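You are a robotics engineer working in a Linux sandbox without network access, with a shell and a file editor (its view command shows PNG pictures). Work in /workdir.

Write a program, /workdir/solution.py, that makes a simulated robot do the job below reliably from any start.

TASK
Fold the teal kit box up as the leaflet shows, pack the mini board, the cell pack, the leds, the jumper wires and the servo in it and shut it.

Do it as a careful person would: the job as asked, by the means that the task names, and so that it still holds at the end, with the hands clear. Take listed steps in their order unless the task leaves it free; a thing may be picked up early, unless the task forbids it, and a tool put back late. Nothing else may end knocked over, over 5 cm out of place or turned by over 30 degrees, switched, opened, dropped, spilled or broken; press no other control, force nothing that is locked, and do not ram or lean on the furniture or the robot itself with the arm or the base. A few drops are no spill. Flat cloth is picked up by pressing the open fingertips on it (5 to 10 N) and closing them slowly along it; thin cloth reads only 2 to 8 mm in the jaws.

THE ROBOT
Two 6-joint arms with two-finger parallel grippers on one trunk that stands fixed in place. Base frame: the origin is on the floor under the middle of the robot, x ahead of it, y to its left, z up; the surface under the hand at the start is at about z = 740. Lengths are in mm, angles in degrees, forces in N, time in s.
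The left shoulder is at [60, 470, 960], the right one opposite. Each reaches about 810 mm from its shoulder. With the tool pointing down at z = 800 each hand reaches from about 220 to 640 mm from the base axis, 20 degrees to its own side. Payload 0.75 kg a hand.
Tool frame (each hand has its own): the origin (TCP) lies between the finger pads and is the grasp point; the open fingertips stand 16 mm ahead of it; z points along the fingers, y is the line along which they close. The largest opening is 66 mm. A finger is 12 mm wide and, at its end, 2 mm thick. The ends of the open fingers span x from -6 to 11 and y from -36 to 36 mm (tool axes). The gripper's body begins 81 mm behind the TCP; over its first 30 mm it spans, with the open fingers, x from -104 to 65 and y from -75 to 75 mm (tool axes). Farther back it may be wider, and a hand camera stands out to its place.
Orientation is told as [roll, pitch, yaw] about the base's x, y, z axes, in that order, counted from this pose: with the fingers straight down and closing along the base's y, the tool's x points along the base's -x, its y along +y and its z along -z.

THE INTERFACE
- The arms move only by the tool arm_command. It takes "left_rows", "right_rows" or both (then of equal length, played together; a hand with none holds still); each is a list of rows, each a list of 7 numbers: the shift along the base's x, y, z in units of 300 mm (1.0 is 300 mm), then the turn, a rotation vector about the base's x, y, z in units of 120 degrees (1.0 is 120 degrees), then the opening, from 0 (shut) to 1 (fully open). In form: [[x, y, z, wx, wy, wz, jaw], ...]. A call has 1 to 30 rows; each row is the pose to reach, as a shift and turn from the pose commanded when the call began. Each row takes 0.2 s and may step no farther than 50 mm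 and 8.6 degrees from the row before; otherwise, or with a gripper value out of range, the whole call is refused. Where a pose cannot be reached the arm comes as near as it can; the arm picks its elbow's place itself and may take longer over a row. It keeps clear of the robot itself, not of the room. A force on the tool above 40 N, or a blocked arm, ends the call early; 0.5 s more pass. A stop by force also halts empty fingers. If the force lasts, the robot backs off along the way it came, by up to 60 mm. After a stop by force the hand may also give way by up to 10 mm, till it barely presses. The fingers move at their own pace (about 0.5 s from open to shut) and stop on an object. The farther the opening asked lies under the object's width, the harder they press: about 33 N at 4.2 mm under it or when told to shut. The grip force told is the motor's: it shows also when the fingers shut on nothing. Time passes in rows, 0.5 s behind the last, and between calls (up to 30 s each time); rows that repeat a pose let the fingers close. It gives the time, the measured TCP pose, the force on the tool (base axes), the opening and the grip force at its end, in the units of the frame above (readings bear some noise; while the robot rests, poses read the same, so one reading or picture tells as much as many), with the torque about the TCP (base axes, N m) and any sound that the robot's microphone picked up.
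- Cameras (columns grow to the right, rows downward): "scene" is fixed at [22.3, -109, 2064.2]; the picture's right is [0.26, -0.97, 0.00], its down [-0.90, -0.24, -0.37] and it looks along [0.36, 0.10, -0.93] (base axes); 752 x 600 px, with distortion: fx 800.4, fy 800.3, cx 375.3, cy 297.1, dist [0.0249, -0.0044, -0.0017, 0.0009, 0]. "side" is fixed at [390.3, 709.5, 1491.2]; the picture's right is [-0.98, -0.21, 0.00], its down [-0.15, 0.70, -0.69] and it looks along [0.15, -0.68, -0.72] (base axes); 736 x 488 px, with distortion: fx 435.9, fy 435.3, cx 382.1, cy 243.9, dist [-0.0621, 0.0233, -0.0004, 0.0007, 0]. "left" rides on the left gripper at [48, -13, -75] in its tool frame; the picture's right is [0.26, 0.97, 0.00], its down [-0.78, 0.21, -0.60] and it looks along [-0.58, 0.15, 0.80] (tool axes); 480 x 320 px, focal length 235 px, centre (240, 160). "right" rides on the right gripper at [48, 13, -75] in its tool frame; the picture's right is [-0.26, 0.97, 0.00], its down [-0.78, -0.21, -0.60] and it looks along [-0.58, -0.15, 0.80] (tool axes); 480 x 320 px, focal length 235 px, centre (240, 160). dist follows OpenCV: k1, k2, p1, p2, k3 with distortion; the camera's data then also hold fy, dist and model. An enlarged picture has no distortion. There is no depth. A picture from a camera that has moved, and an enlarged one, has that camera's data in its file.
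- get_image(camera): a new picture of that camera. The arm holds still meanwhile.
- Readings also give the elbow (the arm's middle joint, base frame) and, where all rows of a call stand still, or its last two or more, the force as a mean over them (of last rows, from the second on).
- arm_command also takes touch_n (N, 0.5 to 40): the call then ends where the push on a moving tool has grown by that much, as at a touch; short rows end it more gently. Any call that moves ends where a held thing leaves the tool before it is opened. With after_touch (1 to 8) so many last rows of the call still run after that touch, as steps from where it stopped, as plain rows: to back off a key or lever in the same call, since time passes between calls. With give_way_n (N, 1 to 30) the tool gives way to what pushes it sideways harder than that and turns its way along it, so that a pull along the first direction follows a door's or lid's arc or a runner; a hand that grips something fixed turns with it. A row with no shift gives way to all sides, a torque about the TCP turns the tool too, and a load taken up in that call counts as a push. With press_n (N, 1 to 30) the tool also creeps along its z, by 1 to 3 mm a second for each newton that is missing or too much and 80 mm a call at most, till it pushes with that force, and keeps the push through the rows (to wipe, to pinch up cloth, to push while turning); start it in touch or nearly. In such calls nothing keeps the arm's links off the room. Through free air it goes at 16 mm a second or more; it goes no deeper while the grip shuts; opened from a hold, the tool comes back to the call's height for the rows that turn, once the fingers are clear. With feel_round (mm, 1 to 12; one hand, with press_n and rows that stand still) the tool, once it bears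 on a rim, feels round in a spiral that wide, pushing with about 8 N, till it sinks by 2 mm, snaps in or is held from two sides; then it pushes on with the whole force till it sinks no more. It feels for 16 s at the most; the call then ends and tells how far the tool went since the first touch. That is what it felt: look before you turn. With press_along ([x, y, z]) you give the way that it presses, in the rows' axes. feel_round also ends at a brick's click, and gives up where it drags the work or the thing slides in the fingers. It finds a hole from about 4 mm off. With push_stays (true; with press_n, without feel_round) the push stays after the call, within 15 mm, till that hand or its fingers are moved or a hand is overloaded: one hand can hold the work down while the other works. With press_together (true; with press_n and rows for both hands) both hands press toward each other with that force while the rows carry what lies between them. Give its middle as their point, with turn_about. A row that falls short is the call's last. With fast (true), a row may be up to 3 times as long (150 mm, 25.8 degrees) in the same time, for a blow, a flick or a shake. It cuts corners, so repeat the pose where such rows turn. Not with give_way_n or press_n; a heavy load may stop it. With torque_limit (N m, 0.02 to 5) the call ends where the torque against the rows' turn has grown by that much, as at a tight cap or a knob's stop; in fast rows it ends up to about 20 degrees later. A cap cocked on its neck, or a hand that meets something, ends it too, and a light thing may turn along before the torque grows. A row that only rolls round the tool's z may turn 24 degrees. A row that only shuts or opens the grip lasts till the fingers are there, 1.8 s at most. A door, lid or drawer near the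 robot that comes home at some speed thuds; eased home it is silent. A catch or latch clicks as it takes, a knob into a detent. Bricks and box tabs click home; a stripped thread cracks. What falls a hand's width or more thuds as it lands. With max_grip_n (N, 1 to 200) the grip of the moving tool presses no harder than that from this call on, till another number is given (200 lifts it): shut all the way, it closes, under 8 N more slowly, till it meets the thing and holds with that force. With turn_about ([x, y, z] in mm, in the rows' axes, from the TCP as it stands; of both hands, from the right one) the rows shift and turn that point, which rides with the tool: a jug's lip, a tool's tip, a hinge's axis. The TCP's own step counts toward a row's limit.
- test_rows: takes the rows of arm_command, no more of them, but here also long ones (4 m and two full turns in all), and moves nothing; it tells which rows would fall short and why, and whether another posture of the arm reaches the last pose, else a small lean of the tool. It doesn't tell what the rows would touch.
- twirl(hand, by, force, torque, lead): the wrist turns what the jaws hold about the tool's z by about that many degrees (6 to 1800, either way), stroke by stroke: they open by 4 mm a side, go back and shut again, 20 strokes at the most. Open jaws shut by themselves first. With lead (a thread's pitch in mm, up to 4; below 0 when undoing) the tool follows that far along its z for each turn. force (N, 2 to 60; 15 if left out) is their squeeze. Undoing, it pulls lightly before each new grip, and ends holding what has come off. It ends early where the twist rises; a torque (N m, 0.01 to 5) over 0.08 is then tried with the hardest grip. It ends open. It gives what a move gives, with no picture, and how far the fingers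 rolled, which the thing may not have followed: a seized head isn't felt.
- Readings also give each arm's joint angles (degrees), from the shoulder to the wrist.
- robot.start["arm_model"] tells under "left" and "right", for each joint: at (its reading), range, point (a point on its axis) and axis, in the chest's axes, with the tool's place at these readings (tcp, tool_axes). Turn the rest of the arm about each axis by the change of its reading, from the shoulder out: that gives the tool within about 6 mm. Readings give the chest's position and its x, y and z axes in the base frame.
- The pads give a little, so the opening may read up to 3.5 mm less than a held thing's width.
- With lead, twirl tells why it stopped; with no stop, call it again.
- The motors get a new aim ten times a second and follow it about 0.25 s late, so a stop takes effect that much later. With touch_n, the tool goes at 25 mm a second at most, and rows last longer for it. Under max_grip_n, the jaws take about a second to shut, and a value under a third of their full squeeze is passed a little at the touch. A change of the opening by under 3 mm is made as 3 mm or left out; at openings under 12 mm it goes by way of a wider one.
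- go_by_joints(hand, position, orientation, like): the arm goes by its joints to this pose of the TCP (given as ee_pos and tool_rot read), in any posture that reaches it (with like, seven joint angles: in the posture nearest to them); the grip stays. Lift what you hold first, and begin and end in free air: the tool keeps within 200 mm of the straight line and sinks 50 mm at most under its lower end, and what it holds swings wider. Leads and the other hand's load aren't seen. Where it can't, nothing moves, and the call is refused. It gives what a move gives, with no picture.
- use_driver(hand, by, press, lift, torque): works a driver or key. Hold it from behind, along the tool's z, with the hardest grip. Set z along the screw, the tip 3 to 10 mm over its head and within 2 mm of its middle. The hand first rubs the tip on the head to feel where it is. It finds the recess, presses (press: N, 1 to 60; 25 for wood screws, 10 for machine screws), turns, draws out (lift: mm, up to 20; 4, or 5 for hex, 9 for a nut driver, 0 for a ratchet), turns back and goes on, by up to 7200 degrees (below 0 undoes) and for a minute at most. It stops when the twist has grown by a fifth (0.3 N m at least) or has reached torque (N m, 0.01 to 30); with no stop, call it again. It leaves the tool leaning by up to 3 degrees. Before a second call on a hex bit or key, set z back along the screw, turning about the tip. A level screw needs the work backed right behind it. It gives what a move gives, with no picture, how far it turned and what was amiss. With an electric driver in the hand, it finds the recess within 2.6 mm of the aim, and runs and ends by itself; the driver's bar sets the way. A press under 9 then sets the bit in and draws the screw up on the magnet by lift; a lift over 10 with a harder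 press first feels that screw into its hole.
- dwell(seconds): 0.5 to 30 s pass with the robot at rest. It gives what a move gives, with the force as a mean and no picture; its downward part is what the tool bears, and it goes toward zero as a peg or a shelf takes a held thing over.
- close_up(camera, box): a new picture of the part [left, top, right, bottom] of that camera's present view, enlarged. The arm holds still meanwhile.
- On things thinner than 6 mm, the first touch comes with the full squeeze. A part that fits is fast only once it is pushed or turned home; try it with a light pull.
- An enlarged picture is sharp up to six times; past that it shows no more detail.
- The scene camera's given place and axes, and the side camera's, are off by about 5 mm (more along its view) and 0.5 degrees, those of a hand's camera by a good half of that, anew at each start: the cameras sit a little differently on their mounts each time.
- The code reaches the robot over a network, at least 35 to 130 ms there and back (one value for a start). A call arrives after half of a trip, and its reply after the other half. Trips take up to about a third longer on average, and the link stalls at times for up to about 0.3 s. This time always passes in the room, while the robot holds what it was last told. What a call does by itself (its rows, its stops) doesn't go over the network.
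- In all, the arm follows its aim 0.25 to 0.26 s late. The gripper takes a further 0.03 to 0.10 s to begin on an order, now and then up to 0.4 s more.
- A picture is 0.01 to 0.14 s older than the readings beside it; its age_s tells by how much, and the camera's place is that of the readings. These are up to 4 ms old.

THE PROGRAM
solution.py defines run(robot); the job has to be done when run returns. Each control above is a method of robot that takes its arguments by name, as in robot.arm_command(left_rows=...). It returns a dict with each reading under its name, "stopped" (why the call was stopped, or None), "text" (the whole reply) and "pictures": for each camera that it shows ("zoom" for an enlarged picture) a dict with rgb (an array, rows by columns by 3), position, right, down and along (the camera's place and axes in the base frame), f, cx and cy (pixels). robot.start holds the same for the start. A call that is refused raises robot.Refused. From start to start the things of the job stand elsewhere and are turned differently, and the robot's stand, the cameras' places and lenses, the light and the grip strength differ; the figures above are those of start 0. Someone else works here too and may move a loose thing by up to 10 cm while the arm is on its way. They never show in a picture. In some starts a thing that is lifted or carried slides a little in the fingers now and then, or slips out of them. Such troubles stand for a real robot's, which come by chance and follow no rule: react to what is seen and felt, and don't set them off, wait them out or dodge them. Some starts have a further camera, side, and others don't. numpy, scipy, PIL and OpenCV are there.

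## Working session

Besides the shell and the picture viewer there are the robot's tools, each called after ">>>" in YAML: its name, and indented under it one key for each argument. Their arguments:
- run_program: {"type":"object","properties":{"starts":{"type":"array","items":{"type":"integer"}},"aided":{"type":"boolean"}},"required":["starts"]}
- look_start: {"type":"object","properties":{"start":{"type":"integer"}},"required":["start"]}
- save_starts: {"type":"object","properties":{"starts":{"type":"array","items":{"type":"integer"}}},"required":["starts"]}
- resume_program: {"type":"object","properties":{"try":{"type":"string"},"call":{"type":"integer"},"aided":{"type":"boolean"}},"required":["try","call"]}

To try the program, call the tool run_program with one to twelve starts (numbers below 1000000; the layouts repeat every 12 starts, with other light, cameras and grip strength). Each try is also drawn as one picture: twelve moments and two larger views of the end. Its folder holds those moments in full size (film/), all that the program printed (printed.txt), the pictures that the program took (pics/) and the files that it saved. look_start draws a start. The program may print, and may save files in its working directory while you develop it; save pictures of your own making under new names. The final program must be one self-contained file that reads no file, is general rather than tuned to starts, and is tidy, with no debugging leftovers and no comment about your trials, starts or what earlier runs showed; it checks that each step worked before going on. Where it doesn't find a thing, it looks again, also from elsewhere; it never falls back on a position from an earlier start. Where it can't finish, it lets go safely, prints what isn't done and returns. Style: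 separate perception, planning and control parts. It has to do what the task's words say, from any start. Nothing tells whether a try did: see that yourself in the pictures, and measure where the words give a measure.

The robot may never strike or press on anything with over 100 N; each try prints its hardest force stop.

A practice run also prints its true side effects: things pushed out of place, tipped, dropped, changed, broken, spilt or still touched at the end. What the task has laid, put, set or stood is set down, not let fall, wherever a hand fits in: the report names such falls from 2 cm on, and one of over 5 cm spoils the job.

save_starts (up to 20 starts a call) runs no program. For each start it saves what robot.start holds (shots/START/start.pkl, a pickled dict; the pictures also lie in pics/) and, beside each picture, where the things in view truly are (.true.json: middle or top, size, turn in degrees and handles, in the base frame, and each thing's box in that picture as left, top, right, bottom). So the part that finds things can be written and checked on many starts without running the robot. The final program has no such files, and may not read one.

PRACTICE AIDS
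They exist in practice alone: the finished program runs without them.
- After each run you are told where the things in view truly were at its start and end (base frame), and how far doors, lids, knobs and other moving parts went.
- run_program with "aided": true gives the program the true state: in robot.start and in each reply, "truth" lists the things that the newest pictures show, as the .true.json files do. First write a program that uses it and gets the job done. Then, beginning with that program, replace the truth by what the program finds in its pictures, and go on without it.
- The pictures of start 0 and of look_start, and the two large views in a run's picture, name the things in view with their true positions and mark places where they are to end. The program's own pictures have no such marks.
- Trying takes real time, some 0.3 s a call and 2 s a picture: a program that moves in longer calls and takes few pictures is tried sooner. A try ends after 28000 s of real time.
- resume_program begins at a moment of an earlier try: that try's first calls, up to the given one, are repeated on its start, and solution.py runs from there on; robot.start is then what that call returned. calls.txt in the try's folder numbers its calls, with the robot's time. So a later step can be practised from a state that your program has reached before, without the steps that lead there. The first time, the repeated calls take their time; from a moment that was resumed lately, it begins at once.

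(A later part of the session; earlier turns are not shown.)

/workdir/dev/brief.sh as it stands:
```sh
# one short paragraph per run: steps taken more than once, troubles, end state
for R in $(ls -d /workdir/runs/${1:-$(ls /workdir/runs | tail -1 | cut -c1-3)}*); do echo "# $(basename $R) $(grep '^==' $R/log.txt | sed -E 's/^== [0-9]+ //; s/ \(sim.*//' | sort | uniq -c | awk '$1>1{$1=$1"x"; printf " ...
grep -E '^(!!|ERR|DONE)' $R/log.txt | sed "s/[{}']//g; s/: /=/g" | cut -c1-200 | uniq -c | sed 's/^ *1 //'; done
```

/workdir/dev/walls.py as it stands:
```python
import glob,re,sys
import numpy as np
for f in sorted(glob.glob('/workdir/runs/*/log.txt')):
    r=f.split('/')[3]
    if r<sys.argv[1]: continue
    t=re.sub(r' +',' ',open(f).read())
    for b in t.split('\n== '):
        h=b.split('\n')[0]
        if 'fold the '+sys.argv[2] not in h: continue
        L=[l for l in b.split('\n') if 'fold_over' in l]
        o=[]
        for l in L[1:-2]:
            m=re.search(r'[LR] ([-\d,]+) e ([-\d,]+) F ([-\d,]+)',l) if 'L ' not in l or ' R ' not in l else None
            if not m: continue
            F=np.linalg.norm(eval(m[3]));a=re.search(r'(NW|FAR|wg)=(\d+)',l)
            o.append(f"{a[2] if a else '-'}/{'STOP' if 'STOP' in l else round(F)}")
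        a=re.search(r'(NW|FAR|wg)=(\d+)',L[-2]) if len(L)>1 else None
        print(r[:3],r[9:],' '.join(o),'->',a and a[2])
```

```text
truly, at the start (base frame, mm): teal kit box middle [393.0, 57.0, 741.0], turned 0.0 degrees; mini board middle [374.0, -249.0, 748.0], turned 89.0 degrees; teal kit box inside top [393.0, 58.0, 743.0], turned 0.0 degrees; cell pack middle [541.0, -192.0, 748.0], turned -86.0 degrees; leds middle [306.0, -263.0, 748.0], turned -120.0 degrees; jumper wires middle [489.0, -269.0, 748.0], turned -23.0 degrees; servo middle [565.0, -290.0, 749.0], turned 101.0 degrees; teal kit box left front ear middle [271.0, -50.0, 741.0], turned to -0.0 degrees (shut 90.0, open 0.0); teal kit box left side middle [272.0, 58.0, 741.0], turned to 0.0 degrees (shut 90.0, open 0.0); teal kit box front wall middle [392.0, -54.0, 741.0], turned to -0.0 degrees (shut 90.0, open 0.0); teal kit box wall top middle [392.0, -86.0, 741.0], turned to -0.0 degrees (shut 90.0, open 0.0); teal kit box inner wall middle [391.0, -118.0, 741.0], turned to -0.0 degrees (shut 90.0, open 0.0); teal kit box left back ear middle [273.0, 165.0, 741.0], turned to 0.0 degrees (shut 90.0, open 0.0); teal kit box back wall middle [394.0, 168.0, 741.0], turned to -0.0 degrees (shut 90.0, open 0.0); teal kit box right front ear middle [512.0, -52.0, 741.0], turned to -0.0 degrees (shut 90.0, open 0.0); teal kit box right side middle [513.0, 56.0, 741.0], turned to -0.0 degrees (shut 90.0, open 0.0)
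truly, at the end (base frame, mm): teal kit box middle [409.0, -124.0, 741.0], turned 1.0 degrees; mini board middle [372.0, -89.0, 751.0], turned -89.0 degrees; teal kit box inside top [408.0, -122.0, 743.0], turned 1.0 degrees; cell pack middle [456.0, -148.0, 751.0], turned -89.0 degrees; leds middle [410.0, -156.0, 751.0], turned 92.0 degrees; jumper wires middle [421.0, -89.0, 751.0], turned -89.0 degrees; servo middle [367.0, -157.0, 752.0], turned 92.0 degrees; white keycap middle [347.0, 543.0, 746.0], turned -96.0 degrees; purple keycap middle [295.0, 492.0, 746.0], turned -92.0 degrees; blue keycap middle [347.0, 493.0, 746.0], turned -94.0 degrees; pink keycap middle [399.0, 542.0, 746.0], turned -89.0 degrees; orange keycap middle [295.0, 443.0, 746.0], turned -87.0 degrees; yellow keycap middle [399.0, 493.0, 746.0], turned -83.0 degrees; red keycap middle [347.0, 443.0, 746.0], turned -90.0 degrees; brass knob middle [465.0, 522.0, 748.0], turned -90.0 degrees; brass knob middle [465.0, 462.0, 748.0], turned -90.0 degrees
truly, parts that move: teal kit box left front ear turns from 90 (shut) to 0 (open) degrees: -0 at the start, -78.5 to 165.8 on the way, 89.6 at the end; teal kit box left side turns from 90 (shut) to 0 (open) degrees: 0 at the start, 0 to 161.5 on the way, 89.6 at the end; teal kit box front wall turns from 90 (shut) to 0 (open) degrees: -0 at the start, -0 to 90.5 on the way, 89.5 at the end; teal kit box wall top turns from 90 (shut) to 0 (open) degrees: -0 at the start, -0.1 to 98.1 on the way, 89.6 at the end; teal kit box inner wall turns from 90 (shut) to 0 (open) degrees: -0 at the start, -1.1 to 110.3 on the way, 89.7 at the end; teal kit box left back ear turns from 90 (shut) to 0 (open) degrees: 0 at the start, -78.4 to 165.7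 on the way, 89.5 at the end; teal kit box back wall turns from 90 (shut) to 0 (open) degrees: -0 at the start, -0.1 to 90.4 on the way, 87.9 at the end; teal kit box right front ear turns from 90 (shut) to 0 (open) degrees: -0 at the start, -78.9 to 169.6 on the way, 89.6 at the end

start 362: the program ran to its end; ended at 984 s after 640 calls; force stops 0; side effects: none; picture: runs/078_start362/film.png
truly, at the start (base frame, mm): teal kit box middle [349.0, 37.0, 741.0], turned -27.0 degrees; mini board middle [294.0, -330.0, 748.0], turned -123.0 degrees; teal kit box inside top [349.0, 39.0, 743.0], turned -27.0 degrees; cell pack middle [311.0, -251.0, 748.0], turned 6.0 degrees; leds middle [389.0, -262.0, 748.0], turned -54.0 degrees; jumper wires middle [439.0, -334.0, 748.0], turned 14.0 degrees; servo middle [602.0, -218.0, 749.0], turned -34.0 degrees; teal kit box front wall middle [299.0, -62.0, 741.0], turned to -0.0 degrees (shut 90.0, open 0.0); teal kit box left front ear middle [193.0, -5.0, 741.0], turned to -0.0 degrees (shut 90.0, open 0.0); teal kit box left side middle [241.0, 91.0, 741.0], turned to 0.0 degrees (shut 90.0, open 0.0); teal kit box wall top middle [284.0, -91.0, 741.0], turned to -0.0 degrees (shut 90.0, open 0.0); teal kit box inner wall middle [270.0, -119.0, 741.0], turned to -0.0 degrees (shut 90.0, open 0.0); teal kit box right front ear middle [408.0, -113.0, 741.0], turned to -0.0 degrees (shut 90.0, open 0.0); teal kit box back wall middle [398.0, 136.0, 741.0], turned to -0.0 degrees (shut 90.0, open 0.0); teal kit box right side middle [456.0, -17.0, 741.0], turned to -0.0 degrees (shut 90.0, open 0.0); teal kit box left back ear middle [289.0, 187.0, 741.0], turned to 0.0 degrees (shut 90.0,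 open 0.0)
truly, at the end (base frame, mm): teal kit box middle [402.0, -126.0, 741.0], turned 1.0 degrees; mini board middle [366.0, -97.0, 751.0], turned -89.0 degrees; teal kit box inside top [402.0, -125.0, 743.0], turned 1.0 degrees; cell pack middle [449.0, -152.0, 751.0], turned 91.0 degrees; leds middle [409.0, -162.0, 751.0], turned 88.0 degrees; jumper wires middle [416.0, -90.0, 751.0], turned 91.0 degrees; servo middle [362.0, -160.0, 752.0], turned -89.0 degrees; green keycap middle [295.0, 542.0, 746.0], turned -88.0 degrees; white keycap middle [347.0, 542.0, 746.0], turned -96.0 degrees; purple keycap middle [295.0, 492.0, 746.0], turned -92.0 degrees; blue keycap middle [347.0, 492.0, 746.0], turned -94.0 degrees; pink keycap middle [399.0, 542.0, 746.0], turned -89.0 degrees; yellow keycap middle [399.0, 492.0, 746.0], turned -83.0 degrees; orange keycap middle [295.0, 442.0, 746.0], turned -87.0 degrees; keypad case middle [395.0, 662.0, 757.0], turned -90.0 degrees; red keycap middle [347.0, 442.0, 746.0], turned -90.0 degrees
truly, parts that move: teal kit box front wall turns from 90 (shut) to 0 (open) degrees: -0 at the start, -0.1 to 90.4 on the way, 89.5 at the end; teal kit box left front ear turns from 90 (shut) to 0 (open) degrees: -0 at the start, -78.8 to 165.4 on the way, 89.6 at the end; teal kit box left side turns from 90 (shut) to 0 (open) degrees: 0 at the start, 0 to 161.6 on the way, 89.7 at the end; teal kit box wall top turns from 90 (shut) to 0 (open) degrees: -0 at the start, -0.2 to 98.2 on the way, 88.8 at the end; teal kit box inner wall turns from 90 (shut) to 0 (open) degrees: -0 at the start, -0.8 to 106.5 on the way, 90.5 at the end; teal kit box right front ear turns from 90 (shut) to 0 (open) degrees: -0 at the start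, -78.8 to 167.3 on the way, 89.6 at the end; teal kit box back wall turns from 90 (shut) to 0 (open) degrees: -0 at the start, -0.1 to 90.4 on the way, 87.9 at the end; teal kit box right side turns from 90 (shut) to 0 (open) degrees: -0 at the start, -0 to 161.9 on the way, 89.6 at the end
pack the cell pack: the cell pack is not in the fingers

start 363: the program ran to its end; ended at 923 s after 596 calls; force stops 0; side effects: none; picture: runs/078_start363/film.png
truly, at the start (base frame, mm): teal kit box middle [418.0, -10.0, 741.0], turned 15.0 degrees; mini board middle [305.0, -261.0, 748.0], turned -114.0 degrees; teal kit box inside top [418.0, -9.0, 743.0], turned 15.0 degrees; cell pack middle [378.0, -361.0, 748.0], turned 47.0 degrees; leds middle [527.0, -285.0, 748.0], turned 68.0 degrees; jumper wires middle [276.0, -380.0, 748.0], turned -96.0 degrees; servo middle [467.0, -368.0, 749.0], turned 82.0 degrees; teal kit box left side middle [301.0, -40.0, 741.0], turned to 0.0 degrees (shut 90.0, open 0.0); teal kit box left back ear middle [275.0, 64.0, 741.0], turned to 0.0 degrees (shut 90.0, open 0.0); teal kit box back wall middle [390.0, 97.0, 741.0], turned to -0.0 degrees (shut 90.0, open 0.0); teal kit box left front ear middle [329.0, -145.0, 741.0], turned to -0.0 degrees (shut 90.0, open 0.0); teal kit box left lid wing middle [257.0, 175.0, 741.0], turned to 0.0 degrees (shut 90.0, open 0.0); teal kit box front wall middle [446.0, -117.0, 741.0], turned to -0.0 degrees (shut 90.0, open 0.0); teal kit box lid middle [364.0, 199.0, 741.0], turned to 0.0 degrees (shut 90.0, open 0.0); teal kit box wall top middle [454.0, -149.0, 741.0], turned to -0.0 degrees (shut 90.0, open 0.0); teal kit box inner wall middle [462.0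, -180.0, 741.0], turned to -0.0 degrees (shut 90.0, open 0.0)
truly, at the end (base frame, mm): teal kit box middle [406.0, -130.0, 741.0], turned 1.0 degrees; mini board middle [368.0, -92.0, 751.0], turned 91.0 degrees; teal kit box inside top [406.0, -128.0, 743.0], turned 1.0 degrees; cell pack middle [453.0, -164.0, 751.0], turned 91.0 degrees; leds middle [410.0, -166.0, 751.0], turned 91.0 degrees; jumper wires middle [417.0, -101.0, 751.0], turned -90.0 degrees; servo middle [364.0, -166.0, 752.0], turned 91.0 degrees; keypad case middle [395.0, 562.0, 757.0], turned -90.0 degrees; green keycap middle [295.0, 442.0, 746.0], turned -88.0 degrees; white keycap middle [347.0, 442.0, 746.0], turned -96.0 degrees; pink keycap middle [399.0, 442.0, 746.0], turned -89.0 degrees; purple keycap middle [295.0, 392.0, 746.0], turned -92.0 degrees; blue keycap middle [347.0, 392.0, 746.0], turned -94.0 degrees; switch holder middle [345.0, 737.0, 747.0], turned -90.0 degrees; yellow keycap middle [399.0, 392.0, 746.0], turned -83.0 degrees; brass knob middle [465.0, 422.0, 748.0], turned -90.0 degrees
truly, parts that move: teal kit box left side turns from 90 (shut) to 0 (open) degrees: 0 at the start, 0 to 161.8 on the way, 89.7 at the end; teal kit box left back ear turns from 90 (shut) to 0 (open) degrees: 0 at the start, -78.9 to 164.9 on the way, 89.5 at the end; teal kit box back wall turns from 90 (shut) to 0 (open) degrees: -0 at the start, -0.1 to 90.4 on the way, 88.4 at the end; teal kit box left front ear turns from 90 (shut) to 0 (open) degrees: -0 at the start, -78.5 to 165.5 on the way, 89.6 at the end; teal kit box left lid wing turns from 90 (shut) to 0 (open) degrees: 0 at the start, 0 to 172 on the way, 92 at the end; teal kit box front wall turns from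 90 (shut) to 0 (open) degrees: -0 at the start, -0 to 90.4 on the way, 89.5 at the end; teal kit box lid turns from 90 (shut) to 0 (open) degrees: 0 at the start, -0.6 to 94.1 on the way, 94.1 at the end; teal kit box wall top turns from 90 (shut) to 0 (open) degrees: -0 at the start, -0.2 to 98.3 on the way, 88.2 at the end

start 364: the program ran to its end; ended at 988 s after 653 calls; force stops 0; side effects: none; picture: runs/078_start364/film.png
truly, at the start (base frame, mm): teal kit box middle [438.0, 108.0, 741.0], turned 13.0 degrees; mini board middle [393.0, -211.0, 748.0], turned -26.0 degrees; teal kit box inside top [437.0, 110.0, 743.0], turned 13.0 degrees; cell pack middle [513.0, -192.0, 748.0], turned -170.0 degrees; leds middle [639.0, -224.0, 748.0], turned 82.0 degrees; jumper wires middle [629.0, -72.0, 748.0], turned -138.0 degrees; servo middle [306.0, -224.0, 749.0], turned -157.0 degrees; teal kit box left side middle [320.0, 81.0, 741.0], turned to 0.0 degrees (shut 90.0, open 0.0); teal kit box left front ear middle [346.0, -24.0, 741.0], turned to -0.0 degrees (shut 90.0, open 0.0); teal kit box left back ear middle [296.0, 185.0, 741.0], turned to 0.0 degrees (shut 90.0, open 0.0); teal kit box front wall middle [463.0, 1.0, 741.0], turned to -0.0 degrees (shut 90.0, open 0.0); teal kit box wall top middle [471.0, -31.0, 741.0], turned to -0.0 degrees (shut 90.0, open 0.0); teal kit box back wall middle [412.0, 216.0, 741.0], turned to -0.0 degrees (shut 90.0, open 0.0); teal kit box inner wall middle [478.0, -62.0, 741.0], turned to -0.0 degrees (shut 90.0, open 0.0); teal kit box right side middle [555.0, 136.0, 741.0], turned to -0.0 degrees (shut 90.0, open 0.0); teal kit box right front ear middle [580.0, 32.0, 741.0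], turned to -0.0 degrees (shut 90.0, open 0.0)
truly, at the end (base frame, mm): teal kit box middle [401.0, -128.0, 741.0], turned 0.0 degrees; mini board middle [359.0, -97.0, 751.0], turned -90.0 degrees; teal kit box inside top [401.0, -126.0, 743.0], turned 0.0 degrees; cell pack middle [445.0, -159.0, 751.0], turned -90.0 degrees; leds middle [398.0, -166.0, 751.0], turned 90.0 degrees; jumper wires middle [409.0, -99.0, 751.0], turned 90.0 degrees; servo middle [353.0, -163.0, 752.0], turned -90.0 degrees; purple keycap middle [345.0, 542.0, 746.0], turned -92.0 degrees; green keycap middle [345.0, 592.0, 746.0], turned -88.0 degrees; orange keycap middle [345.0, 492.0, 746.0], turned -87.0 degrees; blue keycap middle [397.0, 542.0, 746.0], turned -94.0 degrees; white keycap middle [397.0, 592.0, 746.0], turned -96.0 degrees; red keycap middle [397.0, 492.0, 746.0], turned -90.0 degrees; yellow keycap middle [449.0, 542.0, 746.0], turned -83.0 degrees; pink keycap middle [449.0, 592.0, 746.0], turned -89.0 degrees; keypad case middle [445.0, 712.0, 757.0], turned -90.0 degrees
truly, parts that move: teal kit box left side turns from 90 (shut) to 0 (open) degrees: 0 at the start, 0 to 161.6 on the way, 89.6 at the end; teal kit box left front ear turns from 90 (shut) to 0 (open) degrees: -0 at the start, -78.9 to 167.9 on the way, 89.6 at the end; teal kit box left back ear turns from 90 (shut) to 0 (open) degrees: 0 at the start, -78.9 to 166.2 on the way, 89.5 at the end; teal kit box front wall turns from 90 (shut) to 0 (open) degrees: -0 at the start, -0 to 90.5 on the way, 89.5 at the end; teal kit box wall top turns from 90 (shut) to 0 (open) degrees: -0 at the start, -0.1 to 98.3 on the way, 88.8 at the end; teal kit box back wall turns from 90 (shut) to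 0 (open) degrees: -0 at the start, -0.1 to 90.4 on the way, 88.1 at the end; teal kit box inner wall turns from 90 (shut) to 0 (open) degrees: -0 at the start, -0 to 107.5 on the way, 90.5 at the end; teal kit box right side turns from 90 (shut) to 0 (open) degrees: -0 at the start, -0 to 161.7 on the way, 89.6 at the end

start 365: the program ran to its end; ended at 903 s after 608 calls; force stops 0; side effects: none; picture: runs/078_start365/film.png
truly, at the start (base frame, mm): teal kit box middle [485.0, 54.0, 741.0], turned -9.0 degrees; mini board middle [351.0, -267.0, 748.0], turned 45.0 degrees; teal kit box inside top [485.0, 56.0, 743.0], turned -9.0 degrees; cell pack middle [464.0, -201.0, 748.0], turned 157.0 degrees; leds middle [620.0, -282.0, 748.0], turned 96.0 degrees; jumper wires middle [468.0, -364.0, 748.0], turned 36.0 degrees; servo middle [512.0, -284.0, 749.0], turned -125.0 degrees; teal kit box left side middle [365.0, 72.0, 741.0], turned to 0.0 degrees (shut 90.0, open 0.0); teal kit box left front ear middle [349.0, -34.0, 741.0], turned to -0.0 degrees (shut 90.0, open 0.0); teal kit box left back ear middle [382.0, 179.0, 741.0], turned to 0.0 degrees (shut 90.0, open 0.0); teal kit box front wall middle [468.0, -55.0, 741.0], turned to -0.0 degrees (shut 90.0, open 0.0); teal kit box back wall middle [501.0, 164.0, 741.0], turned to -0.0 degrees (shut 90.0, open 0.0); teal kit box wall top middle [463.0, -87.0, 741.0], turned to -0.0 degrees (shut 90.0, open 0.0); teal kit box inner wall middle [458.0, -119.0, 741.0], turned to -0.0 degrees (shut 90.0, open 0.0); teal kit box left lid wing middle [409.0, 288.0, 741.0], turned to 0.0 degrees (shut 90.0, open 0.0); teal kit box right side middle [604.0, 36.0, 741.0], turned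 to -0.0 degrees (shut 90.0, open 0.0)
truly, at the end (base frame, mm): teal kit box middle [405.0, -131.0, 741.0], turned -1.0 degrees; mini board middle [368.0, -97.0, 751.0], turned -91.0 degrees; teal kit box inside top [405.0, -129.0, 743.0], turned -1.0 degrees; cell pack middle [450.0, -162.0, 751.0], turned 89.0 degrees; leds middle [445.0, -167.0, 767.0], turned 89.0 degrees; jumper wires middle [418.0, -98.0, 751.0], turned 91.0 degrees; servo middle [363.0, -167.0, 752.0], turned -90.0 degrees; white keycap middle [397.0, 492.0, 746.0], turned -96.0 degrees; keypad case middle [445.0, 612.0, 757.0], turned -90.0 degrees; purple keycap middle [345.0, 442.0, 746.0], turned -92.0 degrees; blue keycap middle [397.0, 442.0, 746.0], turned -94.0 degrees; pink keycap middle [449.0, 492.0, 746.0], turned -89.0 degrees; orange keycap middle [345.0, 392.0, 746.0], turned -87.0 degrees; yellow keycap middle [449.0, 442.0, 746.0], turned -83.0 degrees; red keycap middle [397.0, 392.0, 746.0], turned -90.0 degrees; brass knob middle [515.0, 472.0, 748.0], turned -90.0 degrees
truly, parts that move: teal kit box left side turns from 90 (shut) to 0 (open) degrees: 0 at the start, 0 to 161.5 on the way, 89.6 at the end; teal kit box left front ear turns from 90 (shut) to 0 (open) degrees: -0 at the start, -77.9 to 165.4 on the way, 89.6 at the end; teal kit box left back ear turns from 90 (shut) to 0 (open) degrees: 0 at the start, -78.6 to 166.2 on the way, 89.5 at the end; teal kit box front wall turns from 90 (shut) to 0 (open) degrees: -0 at the start, -0 to 90.5 on the way, 89.5 at the end; teal kit box back wall turns from 90 (shut) to 0 (open) degrees: -0 at the start, -0.2 to 90.4 on the way, 87.9 at the end; teal kit box wall top turns from 90 (shut) to 0 (open)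 degrees: -0 at the start, -0.2 to 98.5 on the way, 88.5 at the end; teal kit box inner wall turns from 90 (shut) to 0 (open) degrees: -0 at the start, -0.8 to 109.7 on the way, 90.8 at the end; teal kit box left lid wing turns from 90 (shut) to 0 (open) degrees: 0 at the start, 0 to 172 on the way, 93.9 at the end
pack the cell pack: the cell pack is not in the fingers

start 366: the program ran to its end; ended at 874 s after 584 calls; force stops 0; side effects: none; picture: runs/078_start366/film.png
truly, at the start (base frame, mm): teal kit box middle [460.0, 51.0, 741.0], turned -7.0 degrees; mini board middle [296.0, -380.0, 748.0], turned -113.0 degrees; teal kit box inside top [460.0, 53.0, 743.0], turned -7.0 degrees; cell pack middle [621.0, -249.0, 748.0], turned -58.0 degrees; leds middle [452.0, -369.0, 748.0], turned 60.0 degrees; jumper wires middle [614.0, -359.0, 748.0], turned -109.0 degrees; servo middle [320.0, -274.0, 749.0], turned 125.0 degrees; teal kit box left side middle [340.0, 65.0, 741.0], turned to 0.0 degrees (shut 90.0, open 0.0); teal kit box left front ear middle [328.0, -42.0, 741.0], turned to -0.0 degrees (shut 90.0, open 0.0); teal kit box front wall middle [447.0, -59.0, 741.0], turned to -0.0 degrees (shut 90.0, open 0.0); teal kit box wall top middle [443.0, -91.0, 741.0], turned to -0.0 degrees (shut 90.0, open 0.0); teal kit box left back ear middle [353.0, 172.0, 741.0], turned to 0.0 degrees (shut 90.0, open 0.0); teal kit box inner wall middle [440.0, -123.0, 741.0], turned to -0.0 degrees (shut 90.0, open 0.0); teal kit box back wall middle [473.0, 161.0, 741.0], turned to -0.0 degrees (shut 90.0, open 0.0); teal kit box right side middle [580.0, 37.0, 741.0], turned to -0.0 degrees (shut 90.0, open 0.0); teal kit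 box right front ear middle [567.0, -70.0, 741.0], turned to -0.0 degrees (shut 90.0, open 0.0)
truly, at the end (base frame, mm): teal kit box middle [404.0, -121.0, 741.0], turned 0.0 degrees; mini board middle [364.0, -88.0, 751.0], turned -90.0 degrees; teal kit box inside top [404.0, -119.0, 743.0], turned 0.0 degrees; cell pack middle [448.0, -139.0, 751.0], turned -90.0 degrees; leds middle [406.0, -152.0, 751.0], turned 91.0 degrees; jumper wires middle [413.0, -83.0, 751.0], turned -90.0 degrees; servo middle [359.0, -156.0, 752.0], turned 89.0 degrees; green keycap middle [345.0, 492.0, 746.0], turned -88.0 degrees; white keycap middle [397.0, 492.0, 746.0], turned -96.0 degrees; purple keycap middle [345.0, 442.0, 746.0], turned -92.0 degrees; keypad case middle [445.0, 612.0, 757.0], turned -90.0 degrees; blue keycap middle [397.0, 442.0, 746.0], turned -94.0 degrees; pink keycap middle [449.0, 492.0, 746.0], turned -89.0 degrees; orange keycap middle [345.0, 392.0, 746.0], turned -87.0 degrees; yellow keycap middle [449.0, 442.0, 746.0], turned -83.0 degrees; red keycap middle [397.0, 392.0, 746.0], turned -90.0 degrees
truly, parts that move: teal kit box left side turns from 90 (shut) to 0 (open) degrees: 0 at the start, 0 to 161.8 on the way, 89.7 at the end; teal kit box left front ear turns from 90 (shut) to 0 (open) degrees: -0 at the start, -78.5 to 166.5 on the way, 89.6 at the end; teal kit box front wall turns from 90 (shut) to 0 (open) degrees: -0 at the start, -0 to 90.4 on the way, 89.5 at the end; teal kit box wall top turns from 90 (shut) to 0 (open) degrees: -0 at the start, -0.1 to 98.3 on the way, 89.8 at the end; teal kit box left back ear turns from 90 (shut) to 0 (open) degrees: 0 at the start, -78.8 to 165.4 on the way, 89.5 at the end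; teal kit box inner wall turns from 90 (shut) to 0 (open) degrees: -0 at the start, -1.3 to 110.2 on the way, 89.5 at the end; teal kit box back wall turns from 90 (shut) to 0 (open) degrees: -0 at the start, -0.1 to 90.4 on the way, 87.9 at the end; teal kit box right side turns from 90 (shut) to 0 (open) degrees: -0 at the start, -0 to 161.8 on the way, 90 at the end

start 367: the program ran to its end; ended at 951 s after 598 calls; force stops 0; side effects: none; picture: runs/078_start367/film.png
truly, at the start (base frame, mm): teal kit box middle [408.0, 71.0, 741.0], turned -17.0 degrees; mini board middle [266.0, -293.0, 748.0], turned -140.0 degrees; teal kit box inside top [409.0, 73.0, 743.0], turned -17.0 degrees; cell pack middle [355.0, -231.0, 748.0], turned -18.0 degrees; leds middle [535.0, -279.0, 748.0], turned 28.0 degrees; jumper wires middle [507.0, -176.0, 748.0], turned 33.0 degrees; servo middle [459.0, -353.0, 749.0], turned 84.0 degrees; teal kit box front wall middle [376.0, -35.0, 741.0], turned to -0.0 degrees (shut 90.0, open 0.0); teal kit box left front ear middle [262.0, 2.0, 741.0], turned to -0.0 degrees (shut 90.0, open 0.0); teal kit box wall top middle [367.0, -66.0, 741.0], turned to -0.0 degrees (shut 90.0, open 0.0); teal kit box left side middle [293.0, 106.0, 741.0], turned to 0.0 degrees (shut 90.0, open 0.0); teal kit box inner wall middle [358.0, -97.0, 741.0], turned to -0.0 degrees (shut 90.0, open 0.0); teal kit box right front ear middle [493.0, -66.0, 741.0], turned to -0.0 degrees (shut 90.0, open 0.0); teal kit box right side middle [524.0, 37.0, 741.0], turned to -0.0 degrees (shut 90.0, open 0.0); teal kit box back wall middle [440.0, 177.0, 741.0], turned to -0.0 degrees (shut 90.0, open 0.0); teal kit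 box left back ear middle [323.0, 209.0, 741.0], turned to 0.0 degrees (shut 90.0, open 0.0)
truly, at the end (base frame, mm): teal kit box middle [399.0, -133.0, 741.0], turned 0.0 degrees; mini board middle [361.0, -102.0, 751.0], turned -89.0 degrees; teal kit box inside top [399.0, -131.0, 743.0], turned 0.0 degrees; cell pack middle [451.0, -165.0, 751.0], turned 88.0 degrees; leds middle [405.0, -168.0, 751.0], turned 91.0 degrees; jumper wires middle [410.0, -98.0, 751.0], turned -90.0 degrees; servo middle [356.0, -171.0, 752.0], turned 90.0 degrees; green keycap middle [295.0, 542.0, 746.0], turned -88.0 degrees; white keycap middle [347.0, 543.0, 746.0], turned -96.0 degrees; purple keycap middle [295.0, 492.0, 746.0], turned -92.0 degrees; blue keycap middle [347.0, 493.0, 746.0], turned -94.0 degrees; pink keycap middle [399.0, 542.0, 746.0], turned -89.0 degrees; orange keycap middle [295.0, 443.0, 746.0], turned -87.0 degrees; yellow keycap middle [399.0, 493.0, 746.0], turned -83.0 degrees; red keycap middle [347.0, 443.0, 746.0], turned -90.0 degrees; keypad case middle [395.0, 663.0, 757.0], turned -90.0 degrees
truly, parts that move: teal kit box front wall turns from 90 (shut) to 0 (open) degrees: -0 at the start, -0 to 90.4 on the way, 89.5 at the end; teal kit box left front ear turns from 90 (shut) to 0 (open) degrees: -0 at the start, -78.4 to 165.5 on the way, 89.6 at the end; teal kit box wall top turns from 90 (shut) to 0 (open) degrees: -0 at the start, -0.2 to 98.2 on the way, 88.8 at the end; teal kit box left side turns from 90 (shut) to 0 (open) degrees: 0 at the start, 0 to 161.5 on the way, 89.6 at the end; teal kit box inner wall turns from 90 (shut) to 0 (open) degrees: -0 at the start, -1.1 to 109.8 on the way, 90.5 at the end; teal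 kit box right front ear turns from 90 (shut) to 0 (open) degrees: -0 at the start, -78.9 to 166.5 on the way, 89.6 at the end; teal kit box right side turns from 90 (shut) to 0 (open) degrees: -0 at the start, -0 to 161.9 on the way, 89.6 at the end; teal kit box back wall turns from 90 (shut) to 0 (open) degrees: -0 at the start, -0.1 to 90.5 on the way, 87.9 at the end

start 368: the program ran to its end; ended at 974 s after 627 calls; force stops 0; side effects: none; picture: runs/078_start368/film.png
truly, at the start (base frame, mm): teal kit box middle [399.0, 109.0, 741.0], turned -5.0 degrees; mini board middle [374.0, -278.0, 748.0], turned 172.0 degrees; teal kit box inside top [399.0, 111.0, 743.0], turned -5.0 degrees; cell pack middle [507.0, -140.0, 748.0], turned 19.0 degrees; leds middle [584.0, -275.0, 748.0], turned -5.0 degrees; jumper wires middle [325.0, -191.0, 748.0], turned -91.0 degrees; servo middle [650.0, -153.0, 749.0], turned -31.0 degrees; teal kit box front wall middle [389.0, -1.0, 741.0], turned to -0.0 degrees (shut 90.0, open 0.0); teal kit box left front ear middle [269.0, 12.0, 741.0], turned to -0.0 degrees (shut 90.0, open 0.0); teal kit box wall top middle [386.0, -34.0, 741.0], turned to -0.0 degrees (shut 90.0, open 0.0); teal kit box left side middle [278.0, 119.0, 741.0], turned to 0.0 degrees (shut 90.0, open 0.0); teal kit box inner wall middle [384.0, -65.0, 741.0], turned to -0.0 degrees (shut 90.0, open 0.0); teal kit box right front ear middle [510.0, -8.0, 741.0], turned to -0.0 degrees (shut 90.0, open 0.0); teal kit box back wall middle [408.0, 219.0, 741.0], turned to -0.0 degrees (shut 90.0, open 0.0); teal kit box right side middle [519.0, 99.0, 741.0], turned to -0.0 degrees (shut 90.0, open 0.0); teal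 kit box left back ear middle [288.0, 226.0, 741.0], turned to 0.0 degrees (shut 90.0, open 0.0)
truly, at the end (base frame, mm): teal kit box middle [409.0, -127.0, 741.0], turned 0.0 degrees; mini board middle [372.0, -93.0, 751.0], turned 91.0 degrees; teal kit box inside top [409.0, -125.0, 743.0], turned 0.0 degrees; cell pack middle [455.0, -159.0, 751.0], turned -90.0 degrees; leds middle [417.0, -163.0, 751.0], turned -90.0 degrees; jumper wires middle [421.0, -96.0, 751.0], turned -90.0 degrees; servo middle [368.0, -162.0, 752.0], turned -90.0 degrees; purple keycap middle [345.0, 542.0, 746.0], turned -92.0 degrees; green keycap middle [345.0, 592.0, 746.0], turned -88.0 degrees; orange keycap middle [345.0, 492.0, 746.0], turned -87.0 degrees; blue keycap middle [397.0, 542.0, 746.0], turned -94.0 degrees; white keycap middle [397.0, 592.0, 746.0], turned -96.0 degrees; red keycap middle [397.0, 492.0, 746.0], turned -90.0 degrees; yellow keycap middle [449.0, 542.0, 746.0], turned -83.0 degrees; pink keycap middle [449.0, 592.0, 746.0], turned -89.0 degrees; keypad case middle [445.0, 712.0, 757.0], turned -90.0 degrees
truly, parts that move: teal kit box front wall turns from 90 (shut) to 0 (open) degrees: -0 at the start, -0 to 90.4 on the way, 89.5 at the end; teal kit box left front ear turns from 90 (shut) to 0 (open) degrees: -0 at the start, -78.7 to 167.7 on the way, 89.6 at the end; teal kit box wall top turns from 90 (shut) to 0 (open) degrees: -0 at the start, -0.1 to 98.3 on the way, 89.6 at the end; teal kit box left side turns from 90 (shut) to 0 (open) degrees: 0 at the start, 0 to 161.5 on the way, 89.6 at the end; teal kit box inner wall turns from 90 (shut) to 0 (open) degrees: -0 at the start, -0.9 to 109.8 on the way, 89.7 at the end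; teal kit box right front ear turns from 90 (shut) to 0 (open) degrees: -0 at the start, -78.8 to 168.4 on the way, 89.6 at the end; teal kit box back wall turns from 90 (shut) to 0 (open) degrees: -0 at the start, -0.1 to 90.4 on the way, 87.9 at the end; teal kit box right side turns from 90 (shut) to 0 (open) degrees: -0 at the start, -0 to 161.7 on the way, 89.8 at the end
put the cell pack aside: the cell pack is not in the fingers

start 369: the program ran to its end; ended at 924 s after 611 calls; force stops 0; side effects: none; picture: runs/078_start369/film.png
truly, at the start (base frame, mm): teal kit box middle [397.0, 6.0, 741.0], turned 20.0 degrees; mini board middle [438.0, -372.0, 748.0], turned -51.0 degrees; teal kit box inside top [396.0, 7.0, 743.0], turned 20.0 degrees; cell pack middle [437.0, -278.0, 748.0], turned -85.0 degrees; leds middle [303.0, -343.0, 748.0], turned 69.0 degrees; jumper wires middle [544.0, -240.0, 748.0], turned -45.0 degrees; servo middle [314.0, -211.0, 749.0], turned -50.0 degrees; teal kit box left side middle [283.0, -35.0, 741.0], turned to 0.0 degrees (shut 90.0, open 0.0); teal kit box left back ear middle [247.0, 66.0, 741.0], turned to 0.0 degrees (shut 90.0, open 0.0); teal kit box left front ear middle [320.0, -136.0, 741.0], turned to -0.0 degrees (shut 90.0, open 0.0); teal kit box back wall middle [359.0, 110.0, 741.0], turned to -0.0 degrees (shut 90.0, open 0.0); teal kit box front wall middle [434.0, -98.0, 741.0], turned to -0.0 degrees (shut 90.0, open 0.0); teal kit box wall top middle [445.0, -129.0, 741.0], turned to -0.0 degrees (shut 90.0, open 0.0); teal kit box left lid wing middle [219.0, 175.0, 741.0], turned to 0.0 degrees (shut 90.0, open 0.0); teal kit box inner wall middle [456.0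, -159.0, 741.0], turned to -0.0 degrees (shut 90.0, open 0.0); teal kit box lid middle [323.0, 209.0, 741.0], turned to -0.0 degrees (shut 90.0, open 0.0)
truly, at the end (base frame, mm): teal kit box middle [403.0, -129.0, 741.0], turned 0.0 degrees; mini board middle [366.0, -94.0, 751.0], turned -90.0 degrees; teal kit box inside top [403.0, -128.0, 743.0], turned 0.0 degrees; cell pack middle [449.0, -158.0, 751.0], turned -91.0 degrees; leds middle [404.0, -164.0, 751.0], turned 89.0 degrees; jumper wires middle [415.0, -92.0, 751.0], turned -91.0 degrees; servo middle [359.0, -166.0, 752.0], turned 89.0 degrees; green keycap middle [345.0, 492.0, 746.0], turned -88.0 degrees; white keycap middle [397.0, 492.0, 746.0], turned -96.0 degrees; purple keycap middle [345.0, 442.0, 746.0], turned -92.0 degrees; keypad case middle [445.0, 612.0, 757.0], turned -90.0 degrees; blue keycap middle [397.0, 442.0, 746.0], turned -94.0 degrees; pink keycap middle [449.0, 492.0, 746.0], turned -89.0 degrees; orange keycap middle [345.0, 392.0, 746.0], turned -87.0 degrees; yellow keycap middle [449.0, 442.0, 746.0], turned -83.0 degrees; red keycap middle [397.0, 392.0, 746.0], turned -90.0 degrees
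truly, parts that move: teal kit box left side turns from 90 (shut) to 0 (open) degrees: 0 at the start, 0 to 161.6 on the way, 89.7 at the end; teal kit box left back ear turns from 90 (shut) to 0 (open) degrees: 0 at the start, -78.7 to 166.4 on the way, 89.5 at the end; teal kit box left front ear turns from 90 (shut) to 0 (open) degrees: -0 at the start, -78.2 to 165.6 on the way, 89.6 at the end; teal kit box back wall turns from 90 (shut) to 0 (open) degrees: -0 at the start, -0.1 to 90.4 on the way, 87.9 at the end; teal kit box front wall turns from 90 (shut) to 0 (open) degrees: -0 at the start, -0 to 90.4 on the way, 89.5 at the end; teal kit box wall top turns from 90 (shut) to 0 (open) degrees: -0 at the start, -0.2 to 98 on the way, 89.3 at the end; teal kit box left lid wing turns from 90 (shut) to 0 (open) degrees: 0 at the start, 0 to 172 on the way, 91.1 at the end; teal kit box inner wall turns from 90 (shut) to 0 (open) degrees: -0 at the start, -0.8 to 105.6 on the way, 90 at the end
```

```bash
cd /workdir; sh dev/brief.sh 078 | cut -c1-200; python3 dev/walls.py 078 "near wing";python3 dev/walls.py 078 "far wing"; grep -n "jumper" runs/078_start360/log.txt | cut -c1-200
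```

```text
# 078_start349 
DONE 617 sim 913 real 536 FW=90, NW=90, nfe=90, WT=88, IW=91, BW=88, FAR=90, ffe=90, nbe=90, LID=94, nwg=91, fbe=90, fwg=92, TK=85
# 078_start359 2x pack the jumper wires; 2x put the mini board aside; 
DONE 655 sim 1031 real 575 nfe=90, NW=90, FW=90, WT=89, IW=91, nbe=90, BW=88, ffe=90, FAR=90, nwg=90, LID=94, fbe=90, fwg=93, TK=86
# 078_start360 7x pack the jumper wires; 
      5 !! pack the jumper wires=the jumper wires is no longer where it was
ERR Trouble(could not pack the jumper wires) take:93 < take:74 < work:87 < go:94
# 078_start361 
DONE 622 sim 960 real 529 nfe=90, NW=90, FW=90, WT=90, IW=90, nbe=90, BW=88, ffe=90, FAR=90, TK=86, LID=94, nwg=92, fbe=90, fwg=92
# 078_start362 2x move the box for the near wall; 2x pack the cell pack; 
!! pack the cell pack=the cell pack is not in the fingers
DONE 640 sim 983 real 576 FW=90, nfe=90, NW=90, WT=89, IW=90, ffe=90, BW=88, FAR=90, nbe=90, LID=94, nwg=88, fbe=90, fwg=92, TK=86
# 078_start363 
DONE 596 sim 923 real 544 NW=90, nbe=90, BW=88, nfe=90, nwg=92, FW=90, LID=94, WT=88, IW=91, fbe=90, FAR=90, fwg=92, ffe=90, TK=86
# 078_start364 2x pack the leds; 
!! scene sees servo None None None
DONE 653 sim 988 real 558 NW=90, nfe=90, nbe=90, FW=90, WT=89, BW=88, IW=90, FAR=90, ffe=90, TK=86, LID=94, nwg=92, fbe=90, fwg=89
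# 078_start365 2x pack the cell pack; 
!! pack the cell pack=the cell pack is not in the fingers
!! scene sees servo None None None
DONE 608 sim 903 real 519 NW=90, nfe=90, nbe=90, FW=90, BW=88, WT=88, IW=91, nwg=94, FAR=90, LID=94, fbe=90, ffe=90, fwg=92, TK=86
# 078_start366 
!! scene sees servo None None None
DONE 584 sim 874 real 515 NW=90, nfe=90, FW=90, WT=90, nbe=90, IW=90, BW=88, FAR=90, ffe=90, LID=94, nwg=89, fbe=90, fwg=92, TK=86
# 078_start367 
DONE 598 sim 951 real 537 FW=90, nfe=90, WT=89, NW=90, IW=90, ffe=90, FAR=90, BW=88, nbe=90, LID=94, nwg=92, fbe=90, fwg=93, TK=86
# 078_start368 2x pack the servo; 2x put the cell pack aside; 
!! put the cell pack aside=the cell pack is not in the fingers
DONE 627 sim 974 real 553 FW=90, nfe=90, WT=90, NW=90, IW=90, ffe=90, BW=88, FAR=90, nbe=90, TK=86, LID=94, nwg=91, fbe=90, fwg=92
# 078_start369 
DONE 611 sim 924 real 540 NW=90, nbe=90, nfe=90, BW=88, FW=90, WT=89, nwg=91, IW=90, LID=94, fbe=90, FAR=90, fwg=89, ffe=90, TK=86
078 349 138/7 154/7 172/6 -/14 -> 91
078 359 137/8 149/7 162/7 172/19 -> 91
078 360 140/8 154/7 172/6 -/16 -> 92
078 361 140/8 156/7 172/11 -/19 -> 92
078 362 140/8 156/7 172/15 -> 89
078 363 141/7 156/6 172/10 -/19 -> 92
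078 364 140/7 156/8 172/12 -/19 -> 92
078 365 139/7 153/7 172/7 -/11 -/20 -> 94
078 366 138/7 151/7 167/6 172/19 -> 90
078 367 140/7 156/6 172/7 -/17 -> 92
078 368 139/8 153/7 172/5 -/14 -> 92
078 369 143/8 157/7 172/11 -/16 -> 92
078 349 155/10 172/11 -/14 -> 92
078 359 156/9 172/11 -/17 -> 93
078 360 156/9 172/10 -/17 -> 92
078 361 153/10 172/12 -/14 -> 93
078 362 154/9 172/13 -/14 -> 92
078 363 155/10 172/10 -/15 -> 93
078 364 156/10 172/13 -> 90
078 365 152/11 172/10 -/15 -> 92
078 366 155/11 172/12 -/16 -> 92
078 367 155/9 172/10 -/12 -> 93
078 368 154/9 172/8 -/16 -> 93
078 369 154/11 172/12 -> 89
473:== 569 pack the jumper wires (sim 840 real 494)
475:  hand sees jumper wires [2.2 1.1] 1 [70. 30. 16.]
488:  hand sees jumper wires [0.6 9.1] 1 [70. 30. 16.]
491:== 589 pack the jumper wires (sim 868 real 511)
493:  hand sees jumper wires [  1.9 -12.5] -2 [70. 30. 16.]
494:!! pack the jumper wires: the jumper wires is no longer where it was
497:== 596 pack the jumper wires (sim 876 real 519)
499:  hand sees jumper wires [  1.1 -12.3] -2 [70. 30. 16.]
500:!! pack the jumper wires: the jumper wires is no longer where it was
503:== 603 pack the jumper wires (sim 885 real 526)
505:  hand sees jumper wires [  0.5 -12.1] -2 [70. 30. 16.]
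506:!! pack the jumper wires: the jumper wires is no longer where it was
509:== 610 pack the jumper wires (sim 894 real 531)
511:  hand sees jumper wires [  0.5 -12.6] -2 [70. 30. 16.]
512:!! pack the jumper wires: the jumper wires is no longer where it was
515:== 617 pack the jumper wires (sim 902 real 537)
517:  hand sees jumper wires [  1.4 -12.3] -2 [70. 30. 16.]
518:!! pack the jumper wires: the jumper wires is no longer where it was
521:== 624 pack the jumper wires (sim 911 real 542)
522:ERR Trouble('could not pack the jumper wires') take:93 < take:74 < work:87 < go:94
```

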